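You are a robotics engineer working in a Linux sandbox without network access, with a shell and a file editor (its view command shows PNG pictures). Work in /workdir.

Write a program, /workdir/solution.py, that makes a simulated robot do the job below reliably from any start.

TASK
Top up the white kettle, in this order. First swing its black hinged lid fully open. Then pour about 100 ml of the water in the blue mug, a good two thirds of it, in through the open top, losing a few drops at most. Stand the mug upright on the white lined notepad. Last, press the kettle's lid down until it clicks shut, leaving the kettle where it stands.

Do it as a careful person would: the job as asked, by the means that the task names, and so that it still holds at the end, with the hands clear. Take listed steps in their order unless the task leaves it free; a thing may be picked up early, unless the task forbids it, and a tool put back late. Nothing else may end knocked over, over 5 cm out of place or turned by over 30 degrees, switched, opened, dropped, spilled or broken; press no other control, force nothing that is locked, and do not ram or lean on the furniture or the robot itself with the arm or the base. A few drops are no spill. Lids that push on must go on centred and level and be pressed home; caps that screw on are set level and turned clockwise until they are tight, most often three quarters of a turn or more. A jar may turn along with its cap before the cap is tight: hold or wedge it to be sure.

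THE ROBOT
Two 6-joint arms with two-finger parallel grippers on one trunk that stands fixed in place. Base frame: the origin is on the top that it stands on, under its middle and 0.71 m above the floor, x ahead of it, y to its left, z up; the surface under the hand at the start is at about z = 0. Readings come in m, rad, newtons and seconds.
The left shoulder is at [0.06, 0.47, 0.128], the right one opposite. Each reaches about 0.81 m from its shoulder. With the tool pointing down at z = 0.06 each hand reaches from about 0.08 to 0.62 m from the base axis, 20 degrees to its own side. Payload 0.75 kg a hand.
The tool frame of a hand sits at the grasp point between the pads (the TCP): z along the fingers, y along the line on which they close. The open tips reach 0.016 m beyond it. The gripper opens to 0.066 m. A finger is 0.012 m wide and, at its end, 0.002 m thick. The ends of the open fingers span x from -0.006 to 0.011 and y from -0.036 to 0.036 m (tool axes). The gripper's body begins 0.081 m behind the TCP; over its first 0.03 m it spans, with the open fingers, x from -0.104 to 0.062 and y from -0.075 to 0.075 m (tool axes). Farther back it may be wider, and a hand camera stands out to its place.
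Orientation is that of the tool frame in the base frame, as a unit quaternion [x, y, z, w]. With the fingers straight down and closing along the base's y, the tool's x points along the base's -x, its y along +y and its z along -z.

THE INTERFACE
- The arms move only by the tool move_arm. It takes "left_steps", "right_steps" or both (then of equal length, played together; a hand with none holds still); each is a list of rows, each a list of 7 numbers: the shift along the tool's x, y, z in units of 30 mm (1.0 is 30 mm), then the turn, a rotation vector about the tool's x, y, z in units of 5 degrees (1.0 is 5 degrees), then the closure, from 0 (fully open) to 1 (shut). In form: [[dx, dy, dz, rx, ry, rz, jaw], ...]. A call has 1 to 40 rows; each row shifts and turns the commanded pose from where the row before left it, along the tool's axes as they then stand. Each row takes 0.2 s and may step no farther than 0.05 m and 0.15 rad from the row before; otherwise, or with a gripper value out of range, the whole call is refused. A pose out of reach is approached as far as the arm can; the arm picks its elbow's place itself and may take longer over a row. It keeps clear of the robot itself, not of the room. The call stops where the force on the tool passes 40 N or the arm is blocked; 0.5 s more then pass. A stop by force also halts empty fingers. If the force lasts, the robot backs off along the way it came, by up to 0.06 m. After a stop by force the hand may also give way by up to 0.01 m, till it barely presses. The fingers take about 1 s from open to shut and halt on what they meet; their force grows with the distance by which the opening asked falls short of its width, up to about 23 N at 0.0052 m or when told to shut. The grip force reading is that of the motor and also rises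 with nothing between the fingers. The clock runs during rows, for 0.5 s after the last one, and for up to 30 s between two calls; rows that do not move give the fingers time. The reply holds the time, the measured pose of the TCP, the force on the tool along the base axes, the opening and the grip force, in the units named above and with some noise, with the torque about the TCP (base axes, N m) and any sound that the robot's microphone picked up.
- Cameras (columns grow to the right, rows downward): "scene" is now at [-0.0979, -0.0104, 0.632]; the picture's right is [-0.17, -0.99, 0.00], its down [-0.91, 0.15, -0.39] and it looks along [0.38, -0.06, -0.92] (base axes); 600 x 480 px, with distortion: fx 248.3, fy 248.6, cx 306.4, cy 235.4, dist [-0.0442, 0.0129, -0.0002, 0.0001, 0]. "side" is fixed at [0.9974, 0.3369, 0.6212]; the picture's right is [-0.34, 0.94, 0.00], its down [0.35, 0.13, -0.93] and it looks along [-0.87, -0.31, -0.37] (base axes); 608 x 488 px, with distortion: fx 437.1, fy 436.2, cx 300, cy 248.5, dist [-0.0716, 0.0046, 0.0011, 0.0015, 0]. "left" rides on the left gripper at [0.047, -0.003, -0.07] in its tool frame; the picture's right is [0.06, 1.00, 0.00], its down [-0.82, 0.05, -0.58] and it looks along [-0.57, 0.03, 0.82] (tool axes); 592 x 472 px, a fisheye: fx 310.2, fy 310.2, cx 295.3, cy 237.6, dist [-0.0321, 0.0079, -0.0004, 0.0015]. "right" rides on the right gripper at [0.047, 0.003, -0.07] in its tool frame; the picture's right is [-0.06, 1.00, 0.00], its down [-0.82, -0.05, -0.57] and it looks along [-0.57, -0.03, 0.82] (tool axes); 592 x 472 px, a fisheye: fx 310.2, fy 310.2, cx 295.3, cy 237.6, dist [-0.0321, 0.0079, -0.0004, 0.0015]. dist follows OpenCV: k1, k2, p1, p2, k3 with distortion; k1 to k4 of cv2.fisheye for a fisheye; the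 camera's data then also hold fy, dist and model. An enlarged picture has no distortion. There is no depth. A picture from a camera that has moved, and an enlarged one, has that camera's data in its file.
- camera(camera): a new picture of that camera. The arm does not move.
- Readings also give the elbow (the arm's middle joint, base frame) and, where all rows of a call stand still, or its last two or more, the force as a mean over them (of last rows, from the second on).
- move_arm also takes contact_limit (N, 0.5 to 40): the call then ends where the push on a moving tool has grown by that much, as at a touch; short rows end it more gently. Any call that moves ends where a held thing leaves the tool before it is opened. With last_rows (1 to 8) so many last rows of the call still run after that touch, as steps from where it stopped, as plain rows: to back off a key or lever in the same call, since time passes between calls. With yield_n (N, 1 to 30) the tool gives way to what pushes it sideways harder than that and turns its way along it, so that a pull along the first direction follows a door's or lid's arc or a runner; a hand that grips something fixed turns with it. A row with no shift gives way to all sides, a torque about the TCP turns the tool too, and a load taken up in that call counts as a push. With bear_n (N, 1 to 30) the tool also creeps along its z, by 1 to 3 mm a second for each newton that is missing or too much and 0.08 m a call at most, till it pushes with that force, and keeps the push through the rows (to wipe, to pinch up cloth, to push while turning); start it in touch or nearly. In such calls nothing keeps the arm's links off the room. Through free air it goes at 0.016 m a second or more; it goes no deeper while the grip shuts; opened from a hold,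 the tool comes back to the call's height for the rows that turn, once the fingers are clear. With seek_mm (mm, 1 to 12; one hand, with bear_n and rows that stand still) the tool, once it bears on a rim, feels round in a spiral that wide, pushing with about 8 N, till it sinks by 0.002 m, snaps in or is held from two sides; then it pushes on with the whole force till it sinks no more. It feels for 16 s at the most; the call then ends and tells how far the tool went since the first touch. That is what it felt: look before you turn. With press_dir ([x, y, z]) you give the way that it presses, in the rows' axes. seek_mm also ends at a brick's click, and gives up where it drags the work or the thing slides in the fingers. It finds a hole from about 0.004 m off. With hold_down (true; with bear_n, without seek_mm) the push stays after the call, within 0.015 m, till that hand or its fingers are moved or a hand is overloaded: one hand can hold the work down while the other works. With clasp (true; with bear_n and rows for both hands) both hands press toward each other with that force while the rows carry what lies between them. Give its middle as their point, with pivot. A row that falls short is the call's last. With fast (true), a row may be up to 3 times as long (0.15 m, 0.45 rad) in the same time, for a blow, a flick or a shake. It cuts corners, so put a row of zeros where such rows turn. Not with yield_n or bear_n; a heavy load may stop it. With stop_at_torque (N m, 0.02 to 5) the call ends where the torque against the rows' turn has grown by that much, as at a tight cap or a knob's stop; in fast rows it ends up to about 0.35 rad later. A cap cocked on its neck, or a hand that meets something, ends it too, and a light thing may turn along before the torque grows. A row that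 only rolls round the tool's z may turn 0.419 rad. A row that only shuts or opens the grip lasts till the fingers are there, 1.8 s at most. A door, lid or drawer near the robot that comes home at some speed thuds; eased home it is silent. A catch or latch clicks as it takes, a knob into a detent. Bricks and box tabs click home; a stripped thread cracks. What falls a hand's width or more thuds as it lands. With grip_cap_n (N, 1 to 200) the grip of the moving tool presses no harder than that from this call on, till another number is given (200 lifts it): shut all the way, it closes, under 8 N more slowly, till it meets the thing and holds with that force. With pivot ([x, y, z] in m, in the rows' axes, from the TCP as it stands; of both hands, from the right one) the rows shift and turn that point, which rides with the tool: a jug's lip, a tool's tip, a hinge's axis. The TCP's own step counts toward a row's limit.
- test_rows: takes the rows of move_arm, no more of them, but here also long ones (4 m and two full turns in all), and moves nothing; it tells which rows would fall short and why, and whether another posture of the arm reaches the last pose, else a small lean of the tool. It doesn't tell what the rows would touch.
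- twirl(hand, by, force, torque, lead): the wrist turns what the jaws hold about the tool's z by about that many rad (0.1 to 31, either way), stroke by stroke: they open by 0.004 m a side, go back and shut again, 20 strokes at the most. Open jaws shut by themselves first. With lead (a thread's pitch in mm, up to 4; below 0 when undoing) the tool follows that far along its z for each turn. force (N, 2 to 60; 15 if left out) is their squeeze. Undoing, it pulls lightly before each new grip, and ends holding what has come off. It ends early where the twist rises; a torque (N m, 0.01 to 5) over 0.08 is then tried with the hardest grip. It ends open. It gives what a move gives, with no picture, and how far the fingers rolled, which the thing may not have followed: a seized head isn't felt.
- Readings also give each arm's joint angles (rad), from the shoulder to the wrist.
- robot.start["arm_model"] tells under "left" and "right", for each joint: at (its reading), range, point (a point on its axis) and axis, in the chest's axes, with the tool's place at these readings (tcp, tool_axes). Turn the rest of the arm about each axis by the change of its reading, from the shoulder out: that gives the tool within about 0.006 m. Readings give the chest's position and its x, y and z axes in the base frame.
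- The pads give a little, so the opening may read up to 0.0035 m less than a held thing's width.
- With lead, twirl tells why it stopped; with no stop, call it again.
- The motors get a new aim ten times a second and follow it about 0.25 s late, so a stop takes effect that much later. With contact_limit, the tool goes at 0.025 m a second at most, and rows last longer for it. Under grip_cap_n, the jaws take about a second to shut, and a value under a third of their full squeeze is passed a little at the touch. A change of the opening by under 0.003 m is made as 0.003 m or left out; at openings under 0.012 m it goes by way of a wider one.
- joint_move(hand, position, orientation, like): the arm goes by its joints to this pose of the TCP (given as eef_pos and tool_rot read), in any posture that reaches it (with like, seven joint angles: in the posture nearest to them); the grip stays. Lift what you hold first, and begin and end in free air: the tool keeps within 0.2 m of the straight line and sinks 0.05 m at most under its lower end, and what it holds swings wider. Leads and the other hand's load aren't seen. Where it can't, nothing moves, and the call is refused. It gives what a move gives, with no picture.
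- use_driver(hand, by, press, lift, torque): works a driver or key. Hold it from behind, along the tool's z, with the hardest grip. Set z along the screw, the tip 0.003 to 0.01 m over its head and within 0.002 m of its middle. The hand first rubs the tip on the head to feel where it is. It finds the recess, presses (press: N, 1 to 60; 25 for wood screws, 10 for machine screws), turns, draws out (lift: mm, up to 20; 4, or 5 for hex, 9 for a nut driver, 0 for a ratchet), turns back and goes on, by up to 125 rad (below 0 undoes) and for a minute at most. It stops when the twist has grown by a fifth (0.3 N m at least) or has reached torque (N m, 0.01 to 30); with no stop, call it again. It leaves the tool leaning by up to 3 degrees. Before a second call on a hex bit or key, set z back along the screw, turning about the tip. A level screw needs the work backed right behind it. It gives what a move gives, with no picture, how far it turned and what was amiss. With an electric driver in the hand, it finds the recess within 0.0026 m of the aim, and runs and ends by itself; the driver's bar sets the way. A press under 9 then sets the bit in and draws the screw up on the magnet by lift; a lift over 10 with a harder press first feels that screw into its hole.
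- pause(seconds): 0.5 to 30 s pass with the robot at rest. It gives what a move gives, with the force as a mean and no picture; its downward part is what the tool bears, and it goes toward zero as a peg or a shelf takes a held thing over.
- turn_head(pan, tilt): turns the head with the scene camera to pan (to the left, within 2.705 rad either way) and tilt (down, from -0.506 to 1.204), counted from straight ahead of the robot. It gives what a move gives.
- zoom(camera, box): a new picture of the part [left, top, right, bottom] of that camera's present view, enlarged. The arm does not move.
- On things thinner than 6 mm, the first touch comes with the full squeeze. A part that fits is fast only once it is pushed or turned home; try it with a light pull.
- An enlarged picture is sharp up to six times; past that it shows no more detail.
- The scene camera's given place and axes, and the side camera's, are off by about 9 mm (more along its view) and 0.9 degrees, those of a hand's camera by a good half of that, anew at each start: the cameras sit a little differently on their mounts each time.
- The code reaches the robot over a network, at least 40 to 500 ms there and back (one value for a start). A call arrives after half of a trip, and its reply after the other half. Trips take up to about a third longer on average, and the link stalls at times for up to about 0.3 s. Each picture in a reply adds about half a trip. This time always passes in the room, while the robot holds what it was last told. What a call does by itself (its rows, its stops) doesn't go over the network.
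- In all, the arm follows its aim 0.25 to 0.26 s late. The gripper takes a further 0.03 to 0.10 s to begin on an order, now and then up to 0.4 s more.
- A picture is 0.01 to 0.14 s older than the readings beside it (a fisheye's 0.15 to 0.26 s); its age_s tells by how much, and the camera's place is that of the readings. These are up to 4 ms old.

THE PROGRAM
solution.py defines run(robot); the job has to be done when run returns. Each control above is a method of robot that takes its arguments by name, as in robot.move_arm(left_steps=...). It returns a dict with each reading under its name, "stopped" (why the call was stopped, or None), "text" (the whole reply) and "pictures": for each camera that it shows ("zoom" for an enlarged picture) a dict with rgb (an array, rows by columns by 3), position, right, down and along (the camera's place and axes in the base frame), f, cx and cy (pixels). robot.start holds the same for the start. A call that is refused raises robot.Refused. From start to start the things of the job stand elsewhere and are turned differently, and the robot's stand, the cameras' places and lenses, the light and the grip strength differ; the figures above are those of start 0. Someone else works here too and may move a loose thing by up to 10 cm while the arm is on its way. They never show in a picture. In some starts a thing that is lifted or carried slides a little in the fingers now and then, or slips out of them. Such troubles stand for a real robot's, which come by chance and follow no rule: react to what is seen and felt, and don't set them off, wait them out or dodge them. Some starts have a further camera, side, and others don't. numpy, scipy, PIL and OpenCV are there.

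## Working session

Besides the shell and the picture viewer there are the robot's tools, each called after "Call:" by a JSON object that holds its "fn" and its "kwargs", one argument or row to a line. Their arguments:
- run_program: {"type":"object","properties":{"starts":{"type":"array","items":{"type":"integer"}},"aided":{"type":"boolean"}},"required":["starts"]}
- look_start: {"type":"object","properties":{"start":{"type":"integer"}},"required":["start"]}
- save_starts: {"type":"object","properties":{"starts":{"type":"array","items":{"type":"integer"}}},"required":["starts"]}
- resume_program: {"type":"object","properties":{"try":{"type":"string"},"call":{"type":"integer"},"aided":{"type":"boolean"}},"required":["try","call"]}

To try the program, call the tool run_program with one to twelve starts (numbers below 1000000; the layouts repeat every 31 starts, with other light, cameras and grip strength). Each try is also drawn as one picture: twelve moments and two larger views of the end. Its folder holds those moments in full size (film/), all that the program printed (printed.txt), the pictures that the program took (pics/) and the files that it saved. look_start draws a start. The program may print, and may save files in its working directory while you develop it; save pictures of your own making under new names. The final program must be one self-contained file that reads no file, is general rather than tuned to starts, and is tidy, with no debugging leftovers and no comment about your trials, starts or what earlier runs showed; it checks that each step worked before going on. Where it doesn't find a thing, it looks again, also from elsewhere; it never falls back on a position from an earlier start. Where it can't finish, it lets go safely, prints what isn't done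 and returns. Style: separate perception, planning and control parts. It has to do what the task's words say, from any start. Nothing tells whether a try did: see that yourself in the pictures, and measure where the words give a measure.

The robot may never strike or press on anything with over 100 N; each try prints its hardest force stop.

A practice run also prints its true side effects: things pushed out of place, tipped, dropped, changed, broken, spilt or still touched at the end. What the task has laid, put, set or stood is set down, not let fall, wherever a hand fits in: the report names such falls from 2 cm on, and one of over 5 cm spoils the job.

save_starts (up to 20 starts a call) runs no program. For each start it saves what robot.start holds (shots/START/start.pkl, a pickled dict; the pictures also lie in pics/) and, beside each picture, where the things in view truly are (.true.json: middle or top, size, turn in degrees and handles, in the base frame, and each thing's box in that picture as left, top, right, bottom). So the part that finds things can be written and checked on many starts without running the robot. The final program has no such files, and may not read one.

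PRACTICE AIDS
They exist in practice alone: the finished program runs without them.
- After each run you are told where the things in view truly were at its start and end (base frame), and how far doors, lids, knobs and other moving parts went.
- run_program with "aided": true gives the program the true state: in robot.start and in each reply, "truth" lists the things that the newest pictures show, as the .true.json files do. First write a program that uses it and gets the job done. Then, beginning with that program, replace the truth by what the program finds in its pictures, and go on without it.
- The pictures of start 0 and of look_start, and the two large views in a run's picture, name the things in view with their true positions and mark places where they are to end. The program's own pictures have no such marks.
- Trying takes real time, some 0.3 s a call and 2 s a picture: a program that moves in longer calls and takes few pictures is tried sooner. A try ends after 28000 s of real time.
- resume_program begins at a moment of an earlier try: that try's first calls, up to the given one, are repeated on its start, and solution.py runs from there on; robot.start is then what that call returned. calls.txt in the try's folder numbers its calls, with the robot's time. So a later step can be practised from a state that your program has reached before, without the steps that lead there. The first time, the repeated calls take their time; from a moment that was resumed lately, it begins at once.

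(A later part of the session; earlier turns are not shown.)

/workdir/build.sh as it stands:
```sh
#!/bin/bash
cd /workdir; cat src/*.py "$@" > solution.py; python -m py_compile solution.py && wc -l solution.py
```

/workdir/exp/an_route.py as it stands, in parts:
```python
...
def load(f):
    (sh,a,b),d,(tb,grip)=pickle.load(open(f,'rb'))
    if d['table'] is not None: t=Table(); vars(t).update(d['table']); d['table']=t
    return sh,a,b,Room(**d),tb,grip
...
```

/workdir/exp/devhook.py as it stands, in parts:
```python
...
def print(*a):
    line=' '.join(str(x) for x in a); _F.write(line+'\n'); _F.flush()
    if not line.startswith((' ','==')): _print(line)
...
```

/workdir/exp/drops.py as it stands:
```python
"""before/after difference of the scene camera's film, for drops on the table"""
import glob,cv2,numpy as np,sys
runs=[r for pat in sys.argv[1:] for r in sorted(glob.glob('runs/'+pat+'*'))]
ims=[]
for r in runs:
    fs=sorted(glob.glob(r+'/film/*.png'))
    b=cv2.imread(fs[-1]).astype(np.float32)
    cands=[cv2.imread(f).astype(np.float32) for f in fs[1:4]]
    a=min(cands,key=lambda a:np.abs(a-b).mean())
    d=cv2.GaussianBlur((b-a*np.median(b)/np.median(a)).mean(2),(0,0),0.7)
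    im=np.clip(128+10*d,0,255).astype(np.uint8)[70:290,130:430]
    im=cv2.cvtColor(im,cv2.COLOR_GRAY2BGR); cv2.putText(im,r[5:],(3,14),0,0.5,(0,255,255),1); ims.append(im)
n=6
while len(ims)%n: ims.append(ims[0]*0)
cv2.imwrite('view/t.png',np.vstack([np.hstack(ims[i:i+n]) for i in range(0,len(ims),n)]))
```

```bash
cd /workdir && cat src/f_plans.py src/e_room.py
```

```text
# =====================================================================================
# Planning: where to look from, how to swing the lid, and how to hold, tip and stand the mug
# =====================================================================================

PLUMB = spin(Y, np.pi)  # turns a frame's z downward
AJAR = 0.04  # the fingers' gap on the way to a grip
KNOB_CONTACT = np.array([0.0045, 0, 0.009])  # where the pads meet the knob, in the tool's frame
STAND_OFF = 0.07
HIGH_LIFT = CLUTTER_TOP + 0.035
PINCH = 0.042  # how far the fingers reach down the mug's wall: deep, but clear of the water
LOOK_AXIS = unit(np.array([0, -0.3, 1]))  # a hand camera's line of sight that passes over its fingers


def backed_off(tool, way=STAND_OFF):
    return tool @ pose(-np.asarray(way)[..., None] * Z)


def merit(value, least, ample):
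    """1 for an ample margin, falling to 0 at the least one; under that, minus infinity."""
    return np.where(value >= least, np.sqrt(np.clip((value - least) / (ample - least), 0, 1)), -np.inf)


def combinations(*choices):
    return np.array([grid.ravel() for grid in np.meshgrid(*choices, indexing="ij")])


def spots_round(centre, radius, step=0.015):
    line = np.arange(-(radius // step), radius // step + 1) * step
    offsets = combinations(line, line, [0]).T
    return centre + offsets[radius_of(offsets) <= radius]


def path_merit(shoulder, tools, room, fingers, finger_room=None):
    """Rates paths of tool poses (the last stacking axis) for the joints' freedom and the arm's clearance."""
    joints = joints_along(shoulder, tools)
    score = merit(freedom(joints).min(-1), 0.02, 0.3)
    able = np.isfinite(score)
    score[able] += merit(room.clearance(arm_balls(shoulder, joints[able], fingers[:0])).min(-1), 0.012, 0.03)
    score[able] += 0.3 * merit((finger_room or room).clearance(carry_balls(tools[able], fingers)).min(-1), 0.002, 0.012)
    return score


def vantage(shoulder, mount, target, posture, room, shun=()):
    """Joints near a posture from which the hand's camera has a good view of a point, or None.

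    shun lists earlier vantages: a wrist bent otherwise tells more about the joints' offsets."""
    joints = posture + DICE.normal(size=(60000, 6)) * [0.25, 0.35, 0.45, 0.6, 0.6, 1.3]
    joints = joints[freedom(joints) > 0.1]
    cameras = tool_at(shoulder, joints) @ mount
    local = carry(inverse(cameras), target)
    away = np.linalg.norm(local, axis=1)
    good = (away > 0.19) & (away < 0.3) & (unit(local) @ LOOK_AXIS > 0.96) & (cameras[:, 2, 3] - target[2] > 0.6 * away)
    joints = joints[good][room.clearance(arm_balls(shoulder, joints[good], finger_balls(OPEN))) > 0.05]
    if not len(joints):
        return None
    cost = np.linalg.norm((joints - posture) * [1, 1, 1, 0.7, 0.7, 0.3], axis=1)
    for other in shun:
        cost -= 1.5 * np.minimum(np.linalg.norm((joints - other)[:, 3:] * [1, 1, 0.5], axis=1), 1.0)
    return joints[np.argmin(cost)]


class Swing:
    """A way to hold the lid's knob: a bearing round it, and the tool's lean with the lid shut and open."""

    def __init__(self, turn, shut_lean, open_lean):
        self.turn, self.shut_lean, self.open_lean = turn, shut_lean, open_lean

    def tool(self, kettle, angle):
        lean = self.shut_lean + (self.open_lean - self.shut_lean) * angle / LID_OPEN
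        return kettle @ lid_at(angle) @ pose(KNOB) @ spin(Z, self.turn) @ spin(Y, lean) @ PLUMB @ pose(-KNOB_CONTACT)


def plan_swing(shoulder, room):
    """The score of one arm's best swing of the lid, and that swing."""
    leans = np.arange(-90, 91, 10) * DEG
    choices = combinations(all_round(24), leans, leans)
    turn, shut, opened = choices = choices[:, np.abs(choices[1] - choices[2]) < 51 * DEG]
    angles = np.array([0, 0, 0.25, 0.5, 0.75, 1, 1]) * LID_OPEN
    stand_offs = np.array([1, 0, 0, 0, 0, 0, 1]) * STAND_OFF
    tools = backed_off(Swing(*choices[..., None]).tool(room.kettle, angles), stand_offs)
    score = path_merit(shoulder, tools, room.but(lid=angles), finger_balls(AJAR))
    steepest = np.maximum(np.abs(opened), np.abs(shut))
    score -= 0.3 * np.abs(opened - shut) + 0.4 * steepest**2 + 0.2 * np.abs(np.sin(turn))
    best = np.argmax(score)
    return score[best], Swing(*choices[:, best])


def rim_grip(side, flip, lean):
    """The tool's pose, in the mug's frame, that pinches its wall from above at this bearing, leaning along it."""
    middle = spin(Z, side) @ pose([0.0365, 0, MUG_HEIGHT - PINCH / 2])
    return middle @ spin(Z, flip * np.pi / 2) @ PLUMB @ spin(Y, lean) @ pose([-0.005, 0, PINCH / 2 - 0.016])


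# All grips are clear of the handle. A leaning one reaches farther, but holds the mug less steadily.
PLUMB_GRIPS, LEANING_GRIPS = (rim_grip(*combinations(np.arange(50, 311, 20) * DEG, [1, -1], [lean]))
                              for lean in (0, 15 * DEG))


def holds_well(grip, taken):
    """Whether the fingers still reach well down the mug's wall, and about at the angle at which they took it."""
    return MUG_HEIGHT - carry(grip, 0.016 * Z)[2] > PINCH / 2 and tilt_of(inverse(taken) @ grip) < 15 * DEG


def held_balls(grip):
    return np.r_[finger_balls(0.004), carry_balls(inverse(grip), WHOLE_MUG_BALLS)]


def standing_merit(shoulder, mugs, grips, room):
    """Rates grips for taking or leaving a mug that stands at a pose; both may be stacks. Plumb grips come first."""
    tools = pose(np.array([0, LIFT, HIGH_LIFT])[:, None] * Z) @ (mugs @ grips)[..., None, :, :]
    room = room.but(mug=None)
    score = path_merit(shoulder, tools, room, finger_balls(AJAR), room.but(floor=None)) - 2.5 * tilt_of(grips @ PLUMB)
    return score + merit(room.but(floor=None).clearance(carry_balls(mugs, WHOLE_MUG_BALLS)), -1, 0.03)


def elbow_room(mugs, table):
    """How far standing mugs are from the clutter on the table."""
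    return (table.margin(carry(mugs, WHOLE_MUG_BALLS[:, :3])) - WHOLE_MUG_BALLS[:, 3]).min(-1)


def hover(stand, table):
    """The mug's pose in the air over a stand: low, unless there is clutter close by."""
    return pose((LIFT if elbow_room(stand, table) > 0.008 else HIGH_LIFT) * Z) @ stand


def free_stands(spots, room, margin):
    """The mug's poses on these spots, turned every way, that leave a margin round it."""
    mugs = pose(spots[:, None], all_round(18)[:, None] * Z).reshape(-1, 4, 4)
    return mugs[room.but(mug=None, floor=None).clearance(carry_balls(mugs, WHOLE_MUG_BALLS)) > margin]


class Pour:
    """A way to tip the mug: over which bearing of its rim, and toward which bearing of the kettle.

    The lip stays short of the mouth's middle, and aside from the standing lid."""

    def __init__(self, lip, way, short, aside):
        self.lip, self.way, self.short, self.aside = lip, way, np.asarray(short), np.asarray(aside)

    def mug(self, kettle, tilt):
        """The mug's pose at a tilt, with its wall just clear of the kettle's rim."""
        over_rim = 0.018 / np.sin(tilt) + (0.058 - self.short) / np.tan(tilt)
        height = KETTLE_HEIGHT + np.minimum(over_rim, MUG_HEIGHT * np.cos(tilt) + 0.018)
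        lip = height[..., None] * Z - self.short[..., None] * heading(self.way) - self.aside[..., None] * X
        upright = pose([-MUG_RADIUS, 0, -MUG_HEIGHT]) @ spin(Z, -self.lip)
        return kettle @ pose(lip) @ spin(Z, self.way) @ spin(Y, tilt) @ upright


def plan_pour(shoulder, grip, room, first_tilt):
    """The score of the best pour with this grip, and that pour. The lip lies well away from the fingers."""
    ways = np.r_[np.arange(70, 111, 10), np.arange(250, 291, 10)] * DEG
    askew, way, short, aside = combinations(np.arange(-90, 91, 15) * DEG, ways, [0.012, 0, -0.01], [0.012, 0.02])
    choices = np.array([bearing(grip[:3, 3]) + np.pi + askew, way, short, aside])
    mugs = Pour(*choices[..., None]).mug(room.kettle, np.linspace(first_tilt, 78 * DEG, 4))
    room = room.but(mug=None)
    score = path_merit(shoulder, mugs @ grip, room, finger_balls(0.004))
    able = np.isfinite(score)
    score[able] += merit(room.clearance(carry_balls(mugs[able], MUG_BALLS)).min(-1), 0.008, 0.018)
    score[able] += 0.5 * merit(room.clearance(carry_balls(mugs[able], MUG_HANDLE_BALLS)).min(-1), 0.012, 0.03)
    landing = (0.008 - short[:, None]) * heading(way) - aside[:, None] * X
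    score += 0.5 * np.cos(askew) - 30 * radius_of(landing)
    best = np.argmax(score)
    return score[best], Pour(*choices[:, best])


def plan_entry(shoulder, tool, room, tool_balls):
    """Joints a little off a tight pose, with more room round them, from which it is reached in a line."""
    shifts = combinations(*[np.linspace(-0.045, 0.045, 7)] * 2, [0, 0.015, 0.03]).T
    joints = joints_along(shoulder, pose(np.linspace(0, 1, 5)[:, None] * shifts[:, None]) @ tool)
    clear = room.clearance(arm_balls(shoulder, joints, tool_balls))
    sound = (clear.min(1) > clear[:, 0] - 0.002) & (freedom(joints).min(1) >= np.minimum(freedom(joints[:, 0]), 0.08))
    score = np.minimum(clear[:, -1], 0.04) - 0.15 * np.linalg.norm(shifts, axis=1)
    return joints[np.argmax(np.where(sound, score, -1)), -1]


# =====================================================================================
# Planning: the room's obstacles, and routes between them
# =====================================================================================

CLUTTER_TOP = 0.075  # small things on the table are lower than this
LIFT = 0.04  # the mug is carried this high over bare table, since the less it can fall, the better
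JOINT_WEIGHTS = np.array([1, 1, 1, 0.4, 0.4, 0.3])  # how much each joint's turn adds to a route's length
DICE = np.random.default_rng(0)


class Room:
    """What an arm has to keep clear of. A thing that is None is left out.

    Everything under the floor counts as taken, save where a map of the table shows it bare."""

    def __init__(self, kettle=None, lid=None, mug=None, other=None, floor=CLUTTER_TOP, table=None):
        self.kettle, self.lid, self.mug, self.other, self.floor, self.table = kettle, lid, mug, other, floor, table

    def but(self, **changes):
        return Room(**{**vars(self), **changes})

    def gaps(self, p):
        """The signed distances of points from the nearest obstacle."""
        found = [from_robot(p), corner(0.68 - p[..., 0], p[..., 2] - 0.24)]
        if self.floor is not None and self.table is not None:
            found += [p[..., 2], corner(self.table.margin(p), p[..., 2] - self.floor)]
        elif self.floor is not None:
            found.append(p[..., 2] - self.floor)
        if self.kettle is not None:
            local = carry(inverse(self.kettle), p)
            found += [from_kettle_body(local), from_kettle_handle(local), from_kettle_switch(local)]
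            if self.lid is not None:
                found.append(from_lid(carry(inverse(lid_at(self.lid)), local)))
        if self.mug is not None:
            found.append(from_mug(carry(inverse(self.mug), p)))
        if self.other is not None:
            found += [from_rod(p, a, b) - radius for a, b, radius in self.other]
        return np.min(found, 0)

    def clearance(self, spheres):
        return (self.gaps(spheres[..., :3]) - spheres[..., 3]).min(-1)


def rods_of(shoulder, joints):
    """A coarse hull of an arm at rest."""
    upper, fore, tool = links(shoulder, joints)
    return [(fore[:3, 3], carry(tool, -HAND * Z), 0.05), (carry(tool, -0.14 * Z), carry(tool, -0.08 * Z), 0.125)]


def postures_round(shoulder, start, goal, count, rise, grip):
    """Random postures round the straight way between two, and above it. With a grip, half hold the mug low."""
    tools = tool_at(shoulder, start + DICE.uniform(-0.2, 1.2, (count, 1)).clip(0, 1) * (goal - start))
    steps = DICE.uniform(0.1, 1, (count, 1)) * DICE.normal(size=(count, 6)) * [0.2, 0.2, 0.12, 0.3, 0.3, 0.5]
    steps[:, 2] += DICE.uniform(0, rise, count)
    tools = pose(tools[:, :3, 3] + steps[:, :3], steps[:, 3:]) @ pose(-tools[:, :3, 3]) @ tools
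    if grip is not None:
        tools[::2] = standing(tools[::2] @ inverse(grip), LIFT + 0.002) @ grip
    return joints_for(shoulder, tools)


def exposure(mugs):
    """For how much of a way the mug is high in the air, in about the units of a route's length."""
    apart, turned = distance(mugs[..., :-1, :, :], mugs[..., 1:, :, :])
    high = np.clip((mugs[..., 1:, 2, 3] - LIFT - 0.01) / 0.04, 0, 1)
    return (np.maximum(apart / 0.04, turned / 0.175) * high).sum(-1)


def cheapest_route(legs, costs, size):
    """The nodes from the first to the second along these legs, or none at all."""
    free = np.isfinite(costs)
    graph = csr_matrix((costs[free], tuple(legs[free].T)), shape=(size, size))
    onward = dijkstra(graph, directed=False, indices=1, return_predecessors=True)[1]
    route = [0]
    while onward[route[-1]] >= 0:
        route.append(onward[route[-1]])
    return np.array(route if route[-1] == 1 else [], int)


def plan_route(shoulder, start, goal, room, tool_balls, grip=None):
    """Joint waypoints from start to goal that keep well clear of the room, or None.

    Near its ends a route may be as tight as they are. A mug held by a grip stays low and nearly upright."""
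    ends = np.array([start, goal])
    tight = room.clearance(arm_balls(shoulder, ends, tool_balls)) - 0.004
    least_freedom = min(0.0, freedom(ends).min() - 0.02)

    def mugs_at(joints):
        return tool_at(shoulder, joints) @ inverse(grip)

    def passable(joints, margin):
        away = np.linalg.norm(tool_at(shoulder, joints)[..., None, :3, 3] - tool_at(shoulder, ends)[:, :3, 3], axis=-1)
        needed = np.minimum((tight + 0.2 * away).min(-1), margin)
        clear = room.clearance(arm_balls(shoulder, joints, tool_balls)) >= needed
        level = grip is None or tilt_of(mugs_at(joints)) <= max(30 * DEG, tilt_of(mugs_at(ends)).max() + 0.02)
        return clear & level & (freedom(joints) >= least_freedom)

    def cost(legs, steps, margin):
        joints = between(legs, steps)
        length = 0.05 + np.linalg.norm((legs[:, 1] - legs[:, 0]) * JOINT_WEIGHTS, axis=1)
        length += 0 if grip is None else exposure(mugs_at(joints))
        return np.where(passable(joints, margin).all(-1), length, np.inf)

    def route_among(nodes, margin):
        """Legs between near nodes are checked coarsely at first, and finely once a route would use them."""
        ranks = cdist(nodes * JOINT_WEIGHTS, nodes * JOINT_WEIGHTS).argsort(1).argsort(1)
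        near = ranks <= np.where(np.arange(len(nodes)) < 2, len(nodes) // 2, 8)[:, None]
        legs = np.argwhere(np.triu(near | near.T, 1))
        costs = np.concatenate([cost(nodes[batch], 6, margin) for batch in np.array_split(legs, 1 + len(legs) // 300)])
        for _ in range(40):
            route = cheapest_route(legs, costs, len(nodes))
            if not len(route):
                break
            cuts = route[np.transpose(np.triu_indices(len(route), 1))]
            shorter = cheapest_route(cuts, cost(nodes[cuts], 30, margin - 0.003), len(nodes))
            if len(shorter):
                return nodes[shorter]
            used = np.isin(legs, route).all(1)
            costs[used] = cost(nodes[legs[used]], 30, margin)
        return None

    if passable(between(ends, 40), 0.032).all() and (grip is None or exposure(mugs_at(between(ends, 40))) < 1):
        return ends
    for count, rise, margin in ((600, 0, 0.032), (2000, 0.25, 0.028), (3000, 0.25, 0.02)):
        nodes = postures_round(shoulder, start, goal, count, rise, grip)
        route = route_among(np.r_[ends, nodes[passable(nodes, margin + 0.005)]], margin)
        if route is not None:
            return route
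    return None
```

```bash
cd /workdir && cat src/d_survey.py; cat exp/devhook.py
```

```text
# =====================================================================================
# Perception: the survey, a Kalman filter over the robot's own errors and the things' places
# =====================================================================================

MIDDLE = {"kettle": 0.17 * Z, "mug": 0.07 * Z, "pad": 0.01 * Z}  # of what pictures show of each thing
JOINT_OFFSETS = np.array([1.2, 0.5, 0.5, 2.5, 2.5, 2.5]) * DEG  # by about this much the joints may read wrong


def spread_of(metres, degrees):
    return np.r_[np.broadcast_to(metres, 3), np.broadcast_to(degrees, 3) * DEG]


def on_table(metres, degrees):
    """The doubt about a thing that stands upright at a known height."""
    return spread_of([metres, metres, 0], [0, 0, degrees])


class Survey:
    """The joints read with offsets, and the arms' stands and the cameras sit a little off.

    Every fitted outline tells something about these errors as well as about the thing."""

    def __init__(self, start):
        self.slots, self.anchors = {}, {}
        self.state, self.jitter, self.doubt = np.zeros(0), np.zeros(0), np.zeros((0, 0))
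        self.read, self.gap, self.mounts = {}, {}, {}
        self.holder, self.lid, self.clicked = None, 0.0, False
        self.take_readings(start)
        self.forget("scene", spread_of([0.007, 0.007, 0.012], 0.7), spread_of(0.0005, 0.05))
        for hand in HANDS:
            self.forget((hand, "joints"), JOINT_OFFSETS, np.repeat([0.1, 0.15], 3) * DEG)
            self.forget((hand, "stand"), [0.01, 0.01, 0.001], np.full(3, 0.0002))
            self.forget((hand, "mount"), spread_of(0.005, 0.45), spread_of(0.0003, 0.1))
            self.mounts[hand] = inverse(tool_at(SHOULDER[hand], self.read[hand])) @ View(start["pictures"][hand]).pose

    def take_readings(self, reply):
        for hand in HANDS:
            tool = pose(reply[hand + "_eef_pos"], Rotation.from_quat(reply[hand + "_tool_rot"]).as_rotvec())
            self.read[hand], self.gap[hand] = joints_for(SHOULDER[hand], tool), reply[hand + "_finger_gap"]
        self.clicked |= any(line.startswith("heard") and "click" in line for line in reply.get("text", "").splitlines())

    def forget(self, name, spread, jitter):
        """Starts a block of the state afresh. Jitter is the part that differs from picture to picture."""
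        if name not in self.slots:
            size = len(spread)
            self.slots[name] = slice(len(self.state), len(self.state) + size)
            self.state, self.jitter, self.doubt = (np.pad(a, (0, size)) for a in (self.state, self.jitter, self.doubt))
        slot = self.slots[name]
        self.state[slot], self.jitter[slot], self.doubt[slot], self.doubt[:, slot] = 0, jitter, 0, 0
        self.loosen(name, spread)

    def loosen(self, name, spread):
        self.doubt[self.slots[name], self.slots[name]] += np.diag(np.square(spread))

    def put(self, name, anchor, spread):
        """Supposes a thing at this pose: in the base frame or, for the held mug, in the tool's."""
        self.anchors[name] = anchor
        self.forget(name, spread, spread_of(0.0005, 0.4))

    def part(self, name, state=None):
        return (self.state if state is None else state)[..., self.slots[name]]

    def shoulder(self, hand, state=None):
        return SHOULDER[hand] + self.part((hand, "stand"), state)

    def joints(self, hand):
        return self.read[hand] + self.part((hand, "joints"))

    def tool(self, hand, state=None, read=None):
        read = self.read[hand] if read is None else read
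        return tool_at(self.shoulder(hand, state), read + self.part((hand, "joints"), state))

    def mount(self, hand, state=None):
        return self.mounts[hand] @ stepped(self.part((hand, "mount"), state))

    def place(self, name, state=None):
        own = self.anchors[name] @ pose(MIDDLE[name]) @ stepped(self.part(name, state)) @ pose(-MIDDLE[name])
        return self.tool(self.holder, state) @ own if name == "mug" and self.holder else own

    def grip(self):
        """The pose of the tool in the frame of the mug that it holds."""
        return inverse(self.place("mug")) @ self.tool(self.holder)

    def take_mug(self, hand):
        self.put("mug", inverse(self.tool(hand)) @ self.place("mug"), spread_of(0.003, 3))
        self.holder = hand

    def allow_slip(self, extent):
        """The pinched wall may have slid along the fingers, round the mug's axis, or swung between the pads."""
        grip, angle = self.grip(), 4 * DEG * np.sqrt(extent)
        slips = [pose(0.004 * extent * grip[:3, 2]), spin(Z, angle), spin(grip[:3, 1], angle, carry(grip, 0.005 * Z))]
        steps = difference(pose(MIDDLE["mug"]), np.array(slips) @ pose(MIDDLE["mug"]))
        self.doubt[self.slots["mug"], self.slots["mug"]] += steps.T @ steps
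        self.loosen("mug", extent * spread_of(0.0002, 0.2))

    def leave_mug(self, height):
        self.put("mug", standing(self.place("mug"), height), on_table(0.006, 4))
        self.holder = None

    def shape(self, name):
        return {"kettle": kettle_shape(self.lid), "mug": mug_shape, "pad": pad_shape}[name]

    def view(self, camera, picture):
        """Wraps a picture; its camera's pose becomes a function of the state."""
        view = View(picture)
        given, view.name = view.pose, camera
        if camera == "scene":
            view.camera = lambda state: given @ stepped(self.part("scene", state))
        else:
            self.read[camera] = read = joints_for(SHOULDER[camera], given @ inverse(self.mounts[camera]))
            view.camera = lambda state: self.tool(camera, state, read) @ self.mount(camera, state)
        view.pose = view.camera(self.state)
        return view

    def mask(self, view, name):
        """Marks what stands between the camera and the named thing."""
        view.pose = view.camera(self.state)
        view.uncover()
        for hand in HANDS:
            if view.name == hand:
                for finger in mirrored(FINGER_HULL, self.gap[hand]):
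                    view.hide(carry(self.tool(hand), finger))
            elif view.name == "scene":
                view.hide_balls(arm_balls(self.shoulder(hand), self.joints(hand), finger_balls(self.gap[hand])))
        away = {other: np.linalg.norm(carry(self.place(other), MIDDLE[other]) - view.eye) for other in self.anchors}
        for other, hulls in (("mug", MUG_HULLS), ("kettle", kettle_hulls(self.lid))):
            nearer = away.get(other, 0) < away.get(name, 0) or (other == "mug" and self.holder)
            if other in away and other != name and (nearer or name in ("pad", "table")):
                for hull in hulls:
                    view.hide(carry(self.place(other), hull))

    def fit(self, view, shape, place):
        """Fits a shape whose pose is a function of the state. Returns the fit and a call that adopts it."""
        view.pose = view.camera(self.state)
        guess, trials = place(self.state), self.state + 1e-5 * np.eye(len(self.state))
        slope = difference(guess, view.pose @ inverse(view.camera(trials)) @ place(trials)).T / 1e-5
        doubt = slope @ (self.doubt + np.diag(self.jitter**2)) @ slope.T
        fit = fit_shape(view, shape, guess, doubt)

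        def adopt():
            gain = self.doubt @ slope.T @ np.linalg.inv(doubt)
            self.state = self.state + gain @ difference(guess, fit.pose)
            self.doubt = self.doubt - gain @ (doubt - fit.doubt) @ gain.T
            view.pose = view.camera(self.state)

        return fit, adopt

    def observe_fingers(self, view):
        """Learns where a hand's camera sits from the outline of its own fingers."""
        fit, adopt = self.fit(view, finger_shape(self.gap[view.name]), lambda state: self.tool(view.name, state))
        if fit.good and fit.count >= 30:
            adopt()

    def observe(self, view, name):
        """Learns from a picture of a thing. Tells whether the thing is about where it was supposed."""
        self.mask(view, name)
        fit, adopt = self.fit(view, self.shape(name), lambda state: self.place(name, state))
        if fit.good:
            adopt()
        return fit.good

    def in_sight(self, view, name):
        """Whether a picture would show enough of a thing to tell if it is still there."""
        self.mask(view, name)
        where = self.place(name)
        return view.shows(view.project(carry(where, edges_for(view, self.shape(name), where).point))).sum() >= 25

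    def observe_loosely(self, view, name):
        """The same for a thing that may have been nudged."""
        before = self.snapshot()
        self.loosen(name, on_table(0.008, 5))
        if not self.observe(view, name):
            self.restore(before)
            return False
        return True

    def find(self, view, name, spots, lids=None):
        """Seeks a standing thing on these spots, however it is turned. Tells whether it is there."""
        before, best = self.snapshot(), (0.0, None, None)
        self.anchors.pop(name, None)
        self.mask(view, name)
        for self.lid in lids or [self.lid]:
            for place in likely_places(view, self.shape(name), spots):
                self.put(name, place, on_table(0.015, 9))
                fit, _ = self.fit(view, self.shape(name), lambda state: self.place(name, state))
                edges = edges_for(view, self.shape(name), fit.pose)
                score = (fit.good and fit.count >= 30) * contrast(view, edges, fit.pose, 0.003)
                if score > best[0]:
                    best = (score, standing(fit.pose, place[2, 3]), self.lid)
        if best[1] is not None:
            self.lid = best[2]
            self.put(name, best[1], on_table(0.03, 9))
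            if self.observe(view, name):
                return True
        self.restore(before)
        return False

    def snapshot(self):
        return {key: copy.copy(value) for key, value in vars(self).items()}

    def restore(self, snapshot):
        vars(self).update(snapshot)




# ---------------- development hook ----------------
import time as _time, pickle as _pickle
_print=print; _F=open('log.txt','w')
def print(*a):
    line=' '.join(str(x) for x in a); _F.write(line+'\n'); _F.flush()
    if not line.startswith((' ','==')): _print(line)
_LOG=[]; _T={}; _CLOCK=[0]; np.set_printoptions(suppress=True,linewidth=200)
def _fmt(d): return np.round(np.r_[d[:3]*1000,np.degrees(d[3:])],1)
class _Proxy:
    def __init__(s,r): s._r=r; s.start=r.start; s.Refused=r.Refused; s.n=0
    def __getattr__(s,k):
        def f(**kw):
            r=getattr(s._r,k)(**kw); s.n+=1; _CLOCK[0]=r.get('clock',_CLOCK[0]); _T['n']=s.n
            if r.get('pictures'): _T['truth']={t['name']:t for t in r.get('truth') or []}; _T['pic']=list(r['pictures'].values())[0]
            if 'left_contact_force' in r: _T['force']={h:r[h+'_contact_force'] for h in HANDS}
            for l in r['text'].splitlines():
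                if l.startswith('heard') or 'short' in l or 'stopped' in l: print('     !',s.n,l[:200])
            return r
        return f
def _wrap(cls,name,post):
    f=getattr(cls,name)
    def g(s,*a,**k):
        out=f(s,*a,**k); post(s,out,*a,**k); return out
    setattr(cls,name,g)
def _obs(S,ok,view,name):
    f=_T['fit']; T=_T.get('truth',{}); o=''; P=S.place(name)
    t=T.get({'pad':'scribble pad'}.get(name,name))
    if t:
        o=f"err {np.round((carry(P,{'mug':[0.019,0,0.0475],'kettle':[0.028,0,0.098],'pad':[0,0,0.005]}[name])-t['centre'])*1000,1)} tilt {tilt_of(P)/DEG:.1f}/{t['tilt']}"
        if name=='kettle' and 'kettle lid' in T: o+=f" yaw {wrap(bearing(P[:3,0])-t['yaw']*DEG)/DEG:.1f} lid {T['kettle lid']['now']} at {t['centre'][:2]} {t['yaw']}"
    if name=='mug' and S.holder: g=S.grip(); o+=f" grip r{radius_of(g[:3,3])*1000:.1f} z{g[2,3]*1000:.1f} lean{(np.pi-tilt_of(g))/DEG:.1f}"
    print(f"  {_T.get('n',0)} t{_CLOCK[0]:.0f} {view.name} {name} {'ok' if ok else 'NO'} {f.share:.2f} n{f.count} h{f.handle_share if f.handle_share is None else round(f.handle_share,2)} {o}")
    _LOG.append(dict(n=_T.get('n',0),cam=view.name,name=name,ok=ok,pose=view.pose,place=P,fit=f.pose,lid=S.lid,hidden=np.packbits(view.hidden>0),pic={k:v for k,v in _T.get('pic',{}).items()},truth=T,holder=S.holder,gap=dict(S.gap)))
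_wrap(Survey,'observe',_obs)
_wrap(Survey,'fit',lambda S,out,*a:_T.update(fit=out[0]))
def _mv(A,out,way,pace,touching=False):
    d=difference(tool_at(A.shoulder,np.reshape(way,(-1,6))[-1]),A.tool)
    if VERBOSE or np.linalg.norm(d[:3])>0.008: print(f"    {_T['n']} mv {A.hand[0]} {np.ravel(pace)[0]} {'T' if touching else ''} {_fmt(d)}")
_wrap(Arm,'move',_mv)
_MOVES=[]; _CK={}
def _mk_send(f):
    def g(A,rows,**o):
        aims=[A.aim]
        for r in rows[::-1]: aims.append(aims[-1]@inverse(pose(r[:3]*0.03,r[3:6]*5*DEG)))
        before=A.survey.read[A.hand].copy(); ok=False
        try: f(A,rows,**o); ok=True
        finally: _MOVES.append(dict(n=_T['n'],hand=A.hand,aims=joints_for(SHOULDER[A.hand],np.array(aims[::-1])),before=before,after=A.survey.read[A.hand].copy(),ok=ok,mug=A.holds_mug,gap=A.survey.gap[A.hand],touch=_T.get('touch',False),water=_T['job'].water,grip=A.survey.grip() if A.holds_mug else None,force=_T.get('force',{}).get(A.hand)))
    return g
Arm.send=_mk_send(Arm.send)
def _mk_move(f):
    def g(A,way,pace,touching=False):
        _T['touch']=touching; return f(A,way,pace,touching)
    return g
Arm.move=_mk_move(Arm.move)
def _checkpoint(job,name):
    _CK[_T.get('n',0)]=copy.deepcopy(dict(name=name,survey={k:v for k,v in vars(job.survey).items() if k!='last'},arms={h:{k:v for k,v in vars(a).items() if k not in('robot','survey')} for h,a in job.arms.items()},job={k:v for k,v in vars(job).items() if k not in('survey','eyes','arms','table','mishaps')},table=vars(job.table)))
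def _resume(robot,run,n):
    import glob
    ck=_pickle.load(open(glob.glob(f'/workdir/runs/{run}/ck.pkl')[0],'rb'))[n]; robot.n=n; _T['n']=n
    job=Job.__new__(Job); job.mishaps=(Hitch,robot.Refused); vars(job).update(ck['job']); job.survey=Survey.__new__(Survey); vars(job.survey).update(ck['survey']); job.arms={}; job.table=Table(); vars(job.table).update(ck['table'])
    for h,v in ck['arms'].items(): a=job.arms[h]=Arm.__new__(Arm); vars(a).update(v,robot=robot,survey=job.survey)
    job.eyes=Eyes.__new__(Eyes); vars(job.eyes).update(robot=robot,survey=job.survey); job.eyes.look('scene'); _T['job']=job
    return job
_wrap(Arm,'set_fingers',lambda A,out,*a,**k:print('    fingers',A.hand,a,out))
for _n in ('water_seen','lid_angle_seen'):
    def _mk(f,n):
        def g(*a):
            o=f(*a); print('   ',n,o if n[0]=='w' or o is None else o/DEG); return o
        return g
    globals()[_n]=_mk(globals()[_n],_n)
def _announce(name):
    f=getattr(Job,name)
    def g(s,*a,**k):
        extra=''; _T['job']=s; _checkpoint(s,name)
        if name=='swing_lid': extra=str({k:round(v/DEG) for k,v in vars(a[1]).items()})
        if name=='tip': p=a[1]; extra=f'lip {wrap(p.lip)/DEG:.0f} askew {wrap(p.lip-bearing(s.survey.grip()[:3,3])-np.pi)/DEG:.0f} way {p.way/DEG:.0f} {p.short} {p.aside} to {a[2]/DEG:.1f}'
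        print(f"== {name} @{_T.get('n',0)} {a[0].hand if a and isinstance(a[0],Arm) else ''} {extra} cpu {_time.process_time():.0f}"); o=f(s,*a,**k)
        if name=='tip': print('   reached',round(s.tipped_to/DEG,2),'holds',round(water_below(MUG_HEIGHT,s.tipped_to),1))
        return o
    g.__name__=name; setattr(Job,name,g)
for _n in 'take_stock open_lid pour_water stand_mug shut_lid take_mug pass_mug set_down tip swing_lid let_go carry_mug gauge free_hands'.split(): _announce(_n)
_run=run
VERBOSE=True
def run(robot):
    try: _run(_Proxy(robot))
    finally:
        print('clock',_CLOCK[0],'cpu',_time.process_time()); _pickle.dump(_LOG,open('log.pkl','wb')); _pickle.dump(_MOVES,open('moves.pkl','wb')); _pickle.dump(_CK,open('ck.pkl','wb'))
```

```bash
cd /workdir && python - <<'E'
from PIL import Image
import json
for k in ['082_left','083_left','085_left','090_left','100_left']:
    print(k,json.load(open(f'runs/039_start187/pics/{k}.json'))['position'])
n=['film/06_120s','film/07_152s','pics/070_scene','pics/096_scene']
W=Image.new('RGB',(900*2,720*2))
for i,k in enumerate(n):
    im=Image.open(f'runs/039_start187/{k}.png').convert('RGB'); s=min(900/im.width,720/im.height); im=im.resize((int(im.width*s),int(im.height*s)),Image.LANCZOS); W.paste(im,(900*(i%2),720*(i//2)))
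W.save('view/t.png')
E
```

```text
082_left [0.0551, -0.0201, 0.1439]
083_left [0.055, -0.0202, 0.144]
085_left [0.0556, -0.0215, 0.1811]
090_left [0.3764, 0.0802, 0.371]
100_left [0.2481, 0.1881, 0.2978]
```

View /workdir/view/t.png

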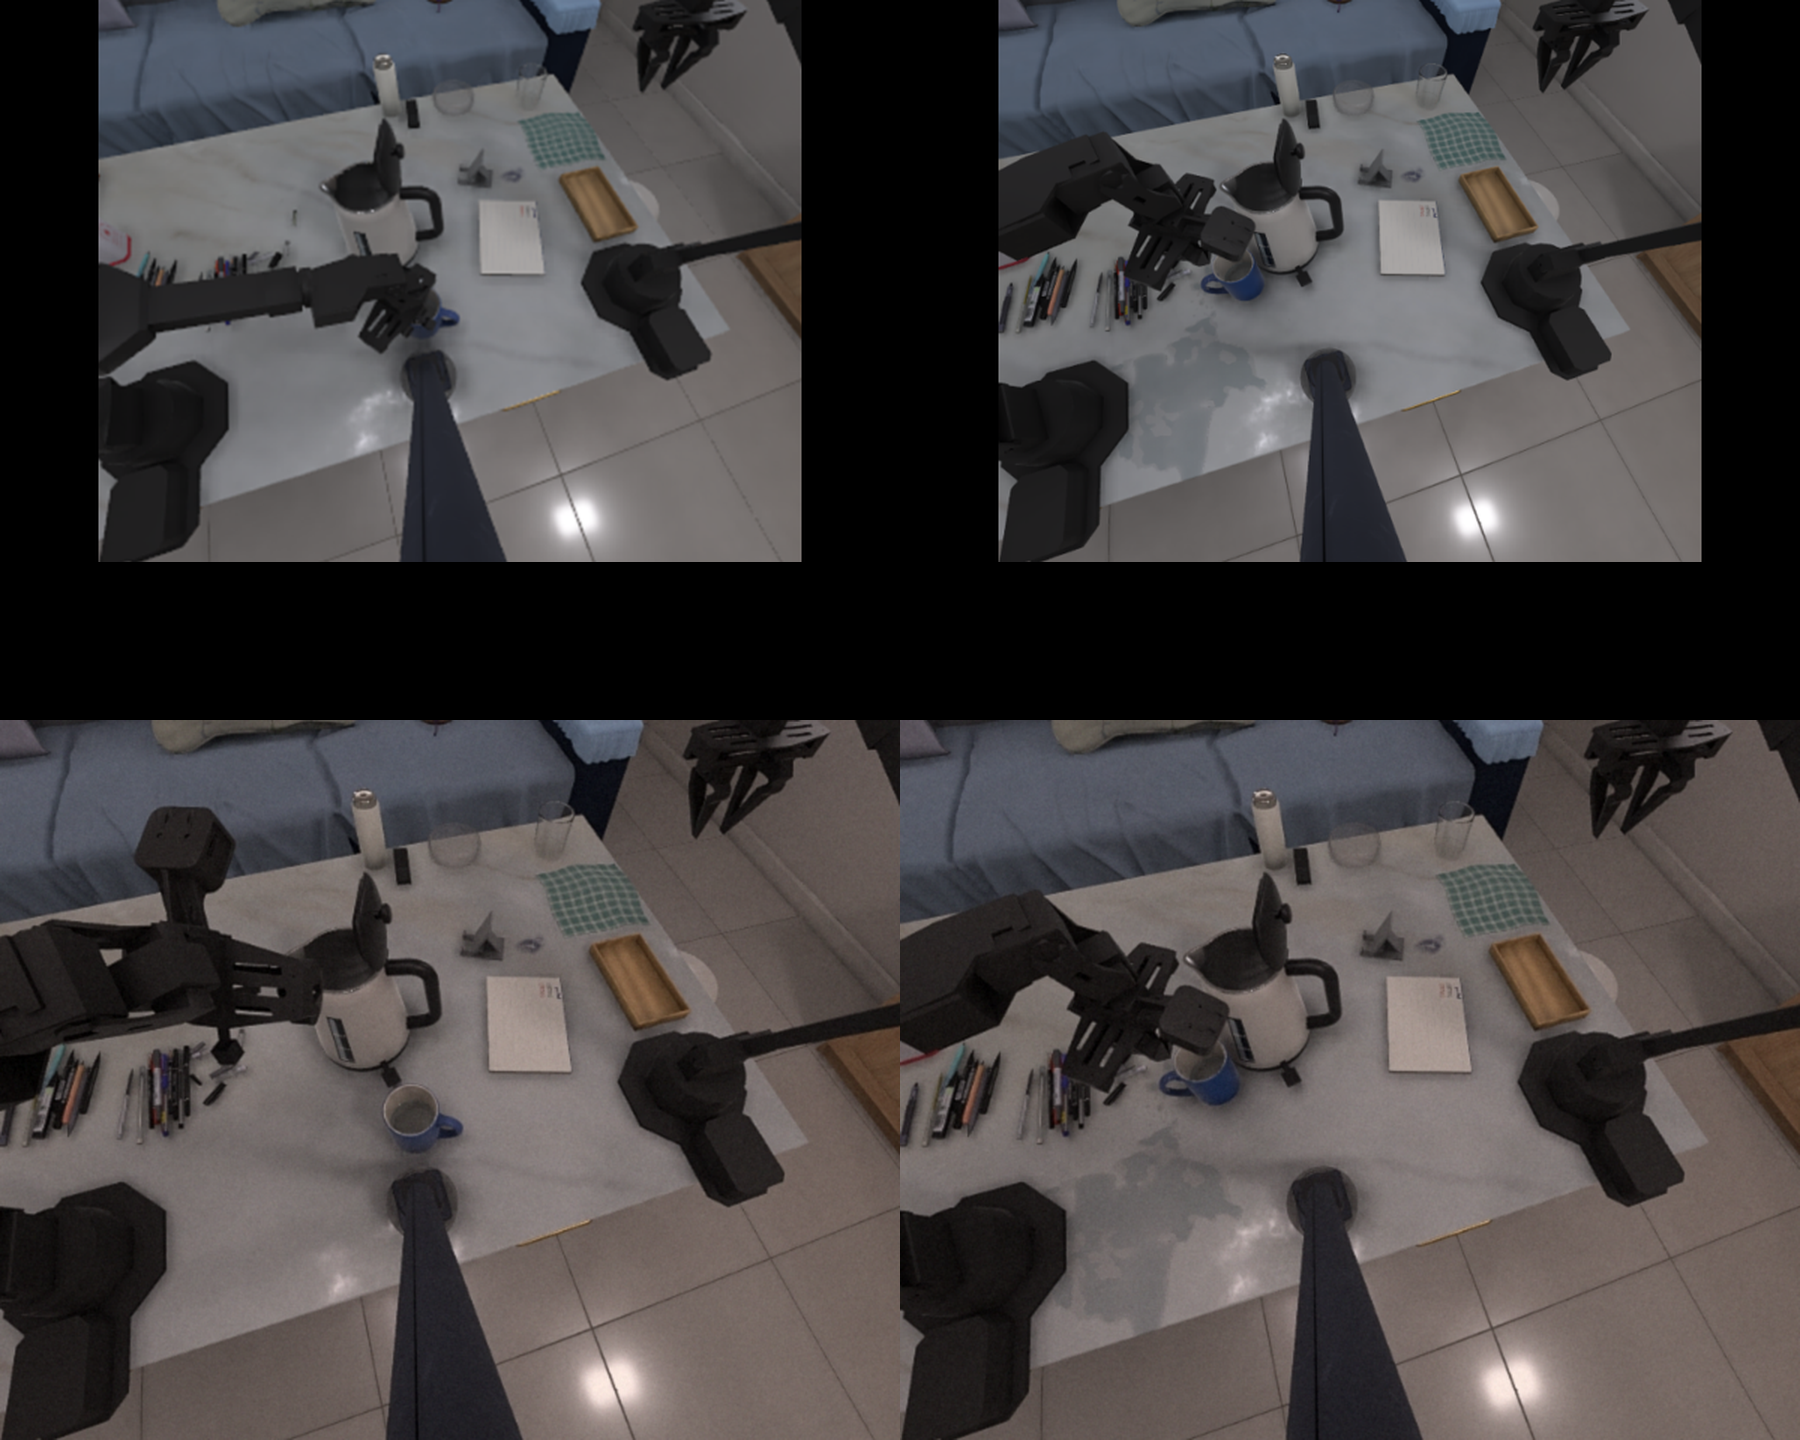

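```bash
cd /workdir && ./build.sh exp/devhook.py && python exp/drops.py 039
```

```text
2064 solution.py
```

Call:
{"fn": "run_program", "kwargs": {
  "starts": [187],
  "aided": true
}}

```text
start 187: the program ran to its end; ended at 264 s after 145 calls; force stops 0; side effects: none; picture: runs/040_start187/film.png
truly, at the start (base frame, m): kettle lid middle [0.318, 0.019, 0.199], turned to -0.0 degrees (shut 0.0, open 82.0); mug middle [0.065, -0.261, 0.048], turned 174.0 degrees; kettle middle [0.309, -0.008, 0.098], turned -108.0 degrees; scribble pad middle [0.256, -0.26, 0.005], turned 163.0 degrees; wooden pen tray middle [0.285, -0.5, 0.012], turned 0.0 degrees; frosted gel pen middle [0.3, 0.431, 0.004], turned -97.0 degrees; grey twin-tip pen middle [0.337, 0.506, 0.004], turned -100.0 degrees; black sign pen middle [0.357, 0.489, 0.005], turned -99.0 degrees; broad pen nib middle [0.276, 0.516, 0.004], turned to 0.0 degrees (shut 0.0, open 2.0); long double marker cap middle [0.302, 0.533, 0.006], turned 81.0 degrees; peach gel pen middle [0.346, 0.515, 0.005], turned -99.0 degrees; thick black marker middle [0.332, 0.553, 0.008], turned -97.0 degrees; white gel pen middle [0.286, 0.406, 0.004], turned -90.0 degrees; grey twin marker middle [0.324, 0.376, 0.011], turned -88.0 degrees; black double marker middle [0.367, 0.522, 0.005], turned -99.0 degrees; white gel pen cap middle [0.34, 0.406, 0.004], turned -90.0 degrees
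truly, at the end (base frame, m): kettle lid middle [0.319, 0.018, 0.199], turned to -0.0 degrees (shut 0.0, open 82.0); mug middle [0.241, -0.264, 0.058], turned -161.0 degrees; kettle middle [0.31, -0.008, 0.098], turned -108.0 degrees; scribble pad middle [0.256, -0.26, 0.005], turned 163.0 degrees; wooden pen tray middle [0.285, -0.5, 0.012], turned 0.0 degrees; frosted gel pen middle [0.3, 0.431, 0.004], turned -97.0 degrees; black sign pen middle [0.357, 0.489, 0.005], turned -99.0 degrees; grey twin-tip pen middle [0.337, 0.506, 0.004], turned -100.0 degrees; broad pen nib middle [0.276, 0.516, 0.004], turned to 0.0 degrees (shut 0.0, open 2.0); grey twin marker middle [0.324, 0.376, 0.011], turned -88.0 degrees; white gel pen middle [0.286, 0.406, 0.004], turned -90.0 degrees; long double marker cap middle [0.302, 0.533, 0.006], turned 81.0 degrees; peach gel pen middle [0.346, 0.515, 0.005], turned -99.0 degrees; white gel pen cap middle [0.34, 0.406, 0.004], turned -90.0 degrees; short grey twin marker cap middle [0.26, 0.374, 0.011], turned 92.0 degrees; black charcoal pencil middle [0.308, 0.391, 0.004], turned -88.0 degrees
truly, parts that move: kettle lid turns from 0 (shut) to 82 (open) degrees: -0 at the start, -0 to 82 on the way, -0 at the end; broad pen nib turns from 0 (shut) to 2 (open) degrees: 0 at the start, 0 to 0 on the way, 0 at the end; kettle switch turns from 0 (shut) to 14 (open) degrees: -0 at the start, -0 to -0 on the way, 0 at the end; right table drawer slides from 0 (shut) to 280 (open) mm: 0 at the start, 0 to 0 on the way, 0 at the end
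poured about 105 of 135 ml
Done.
clock 262.7 cpu 42.949986384
```

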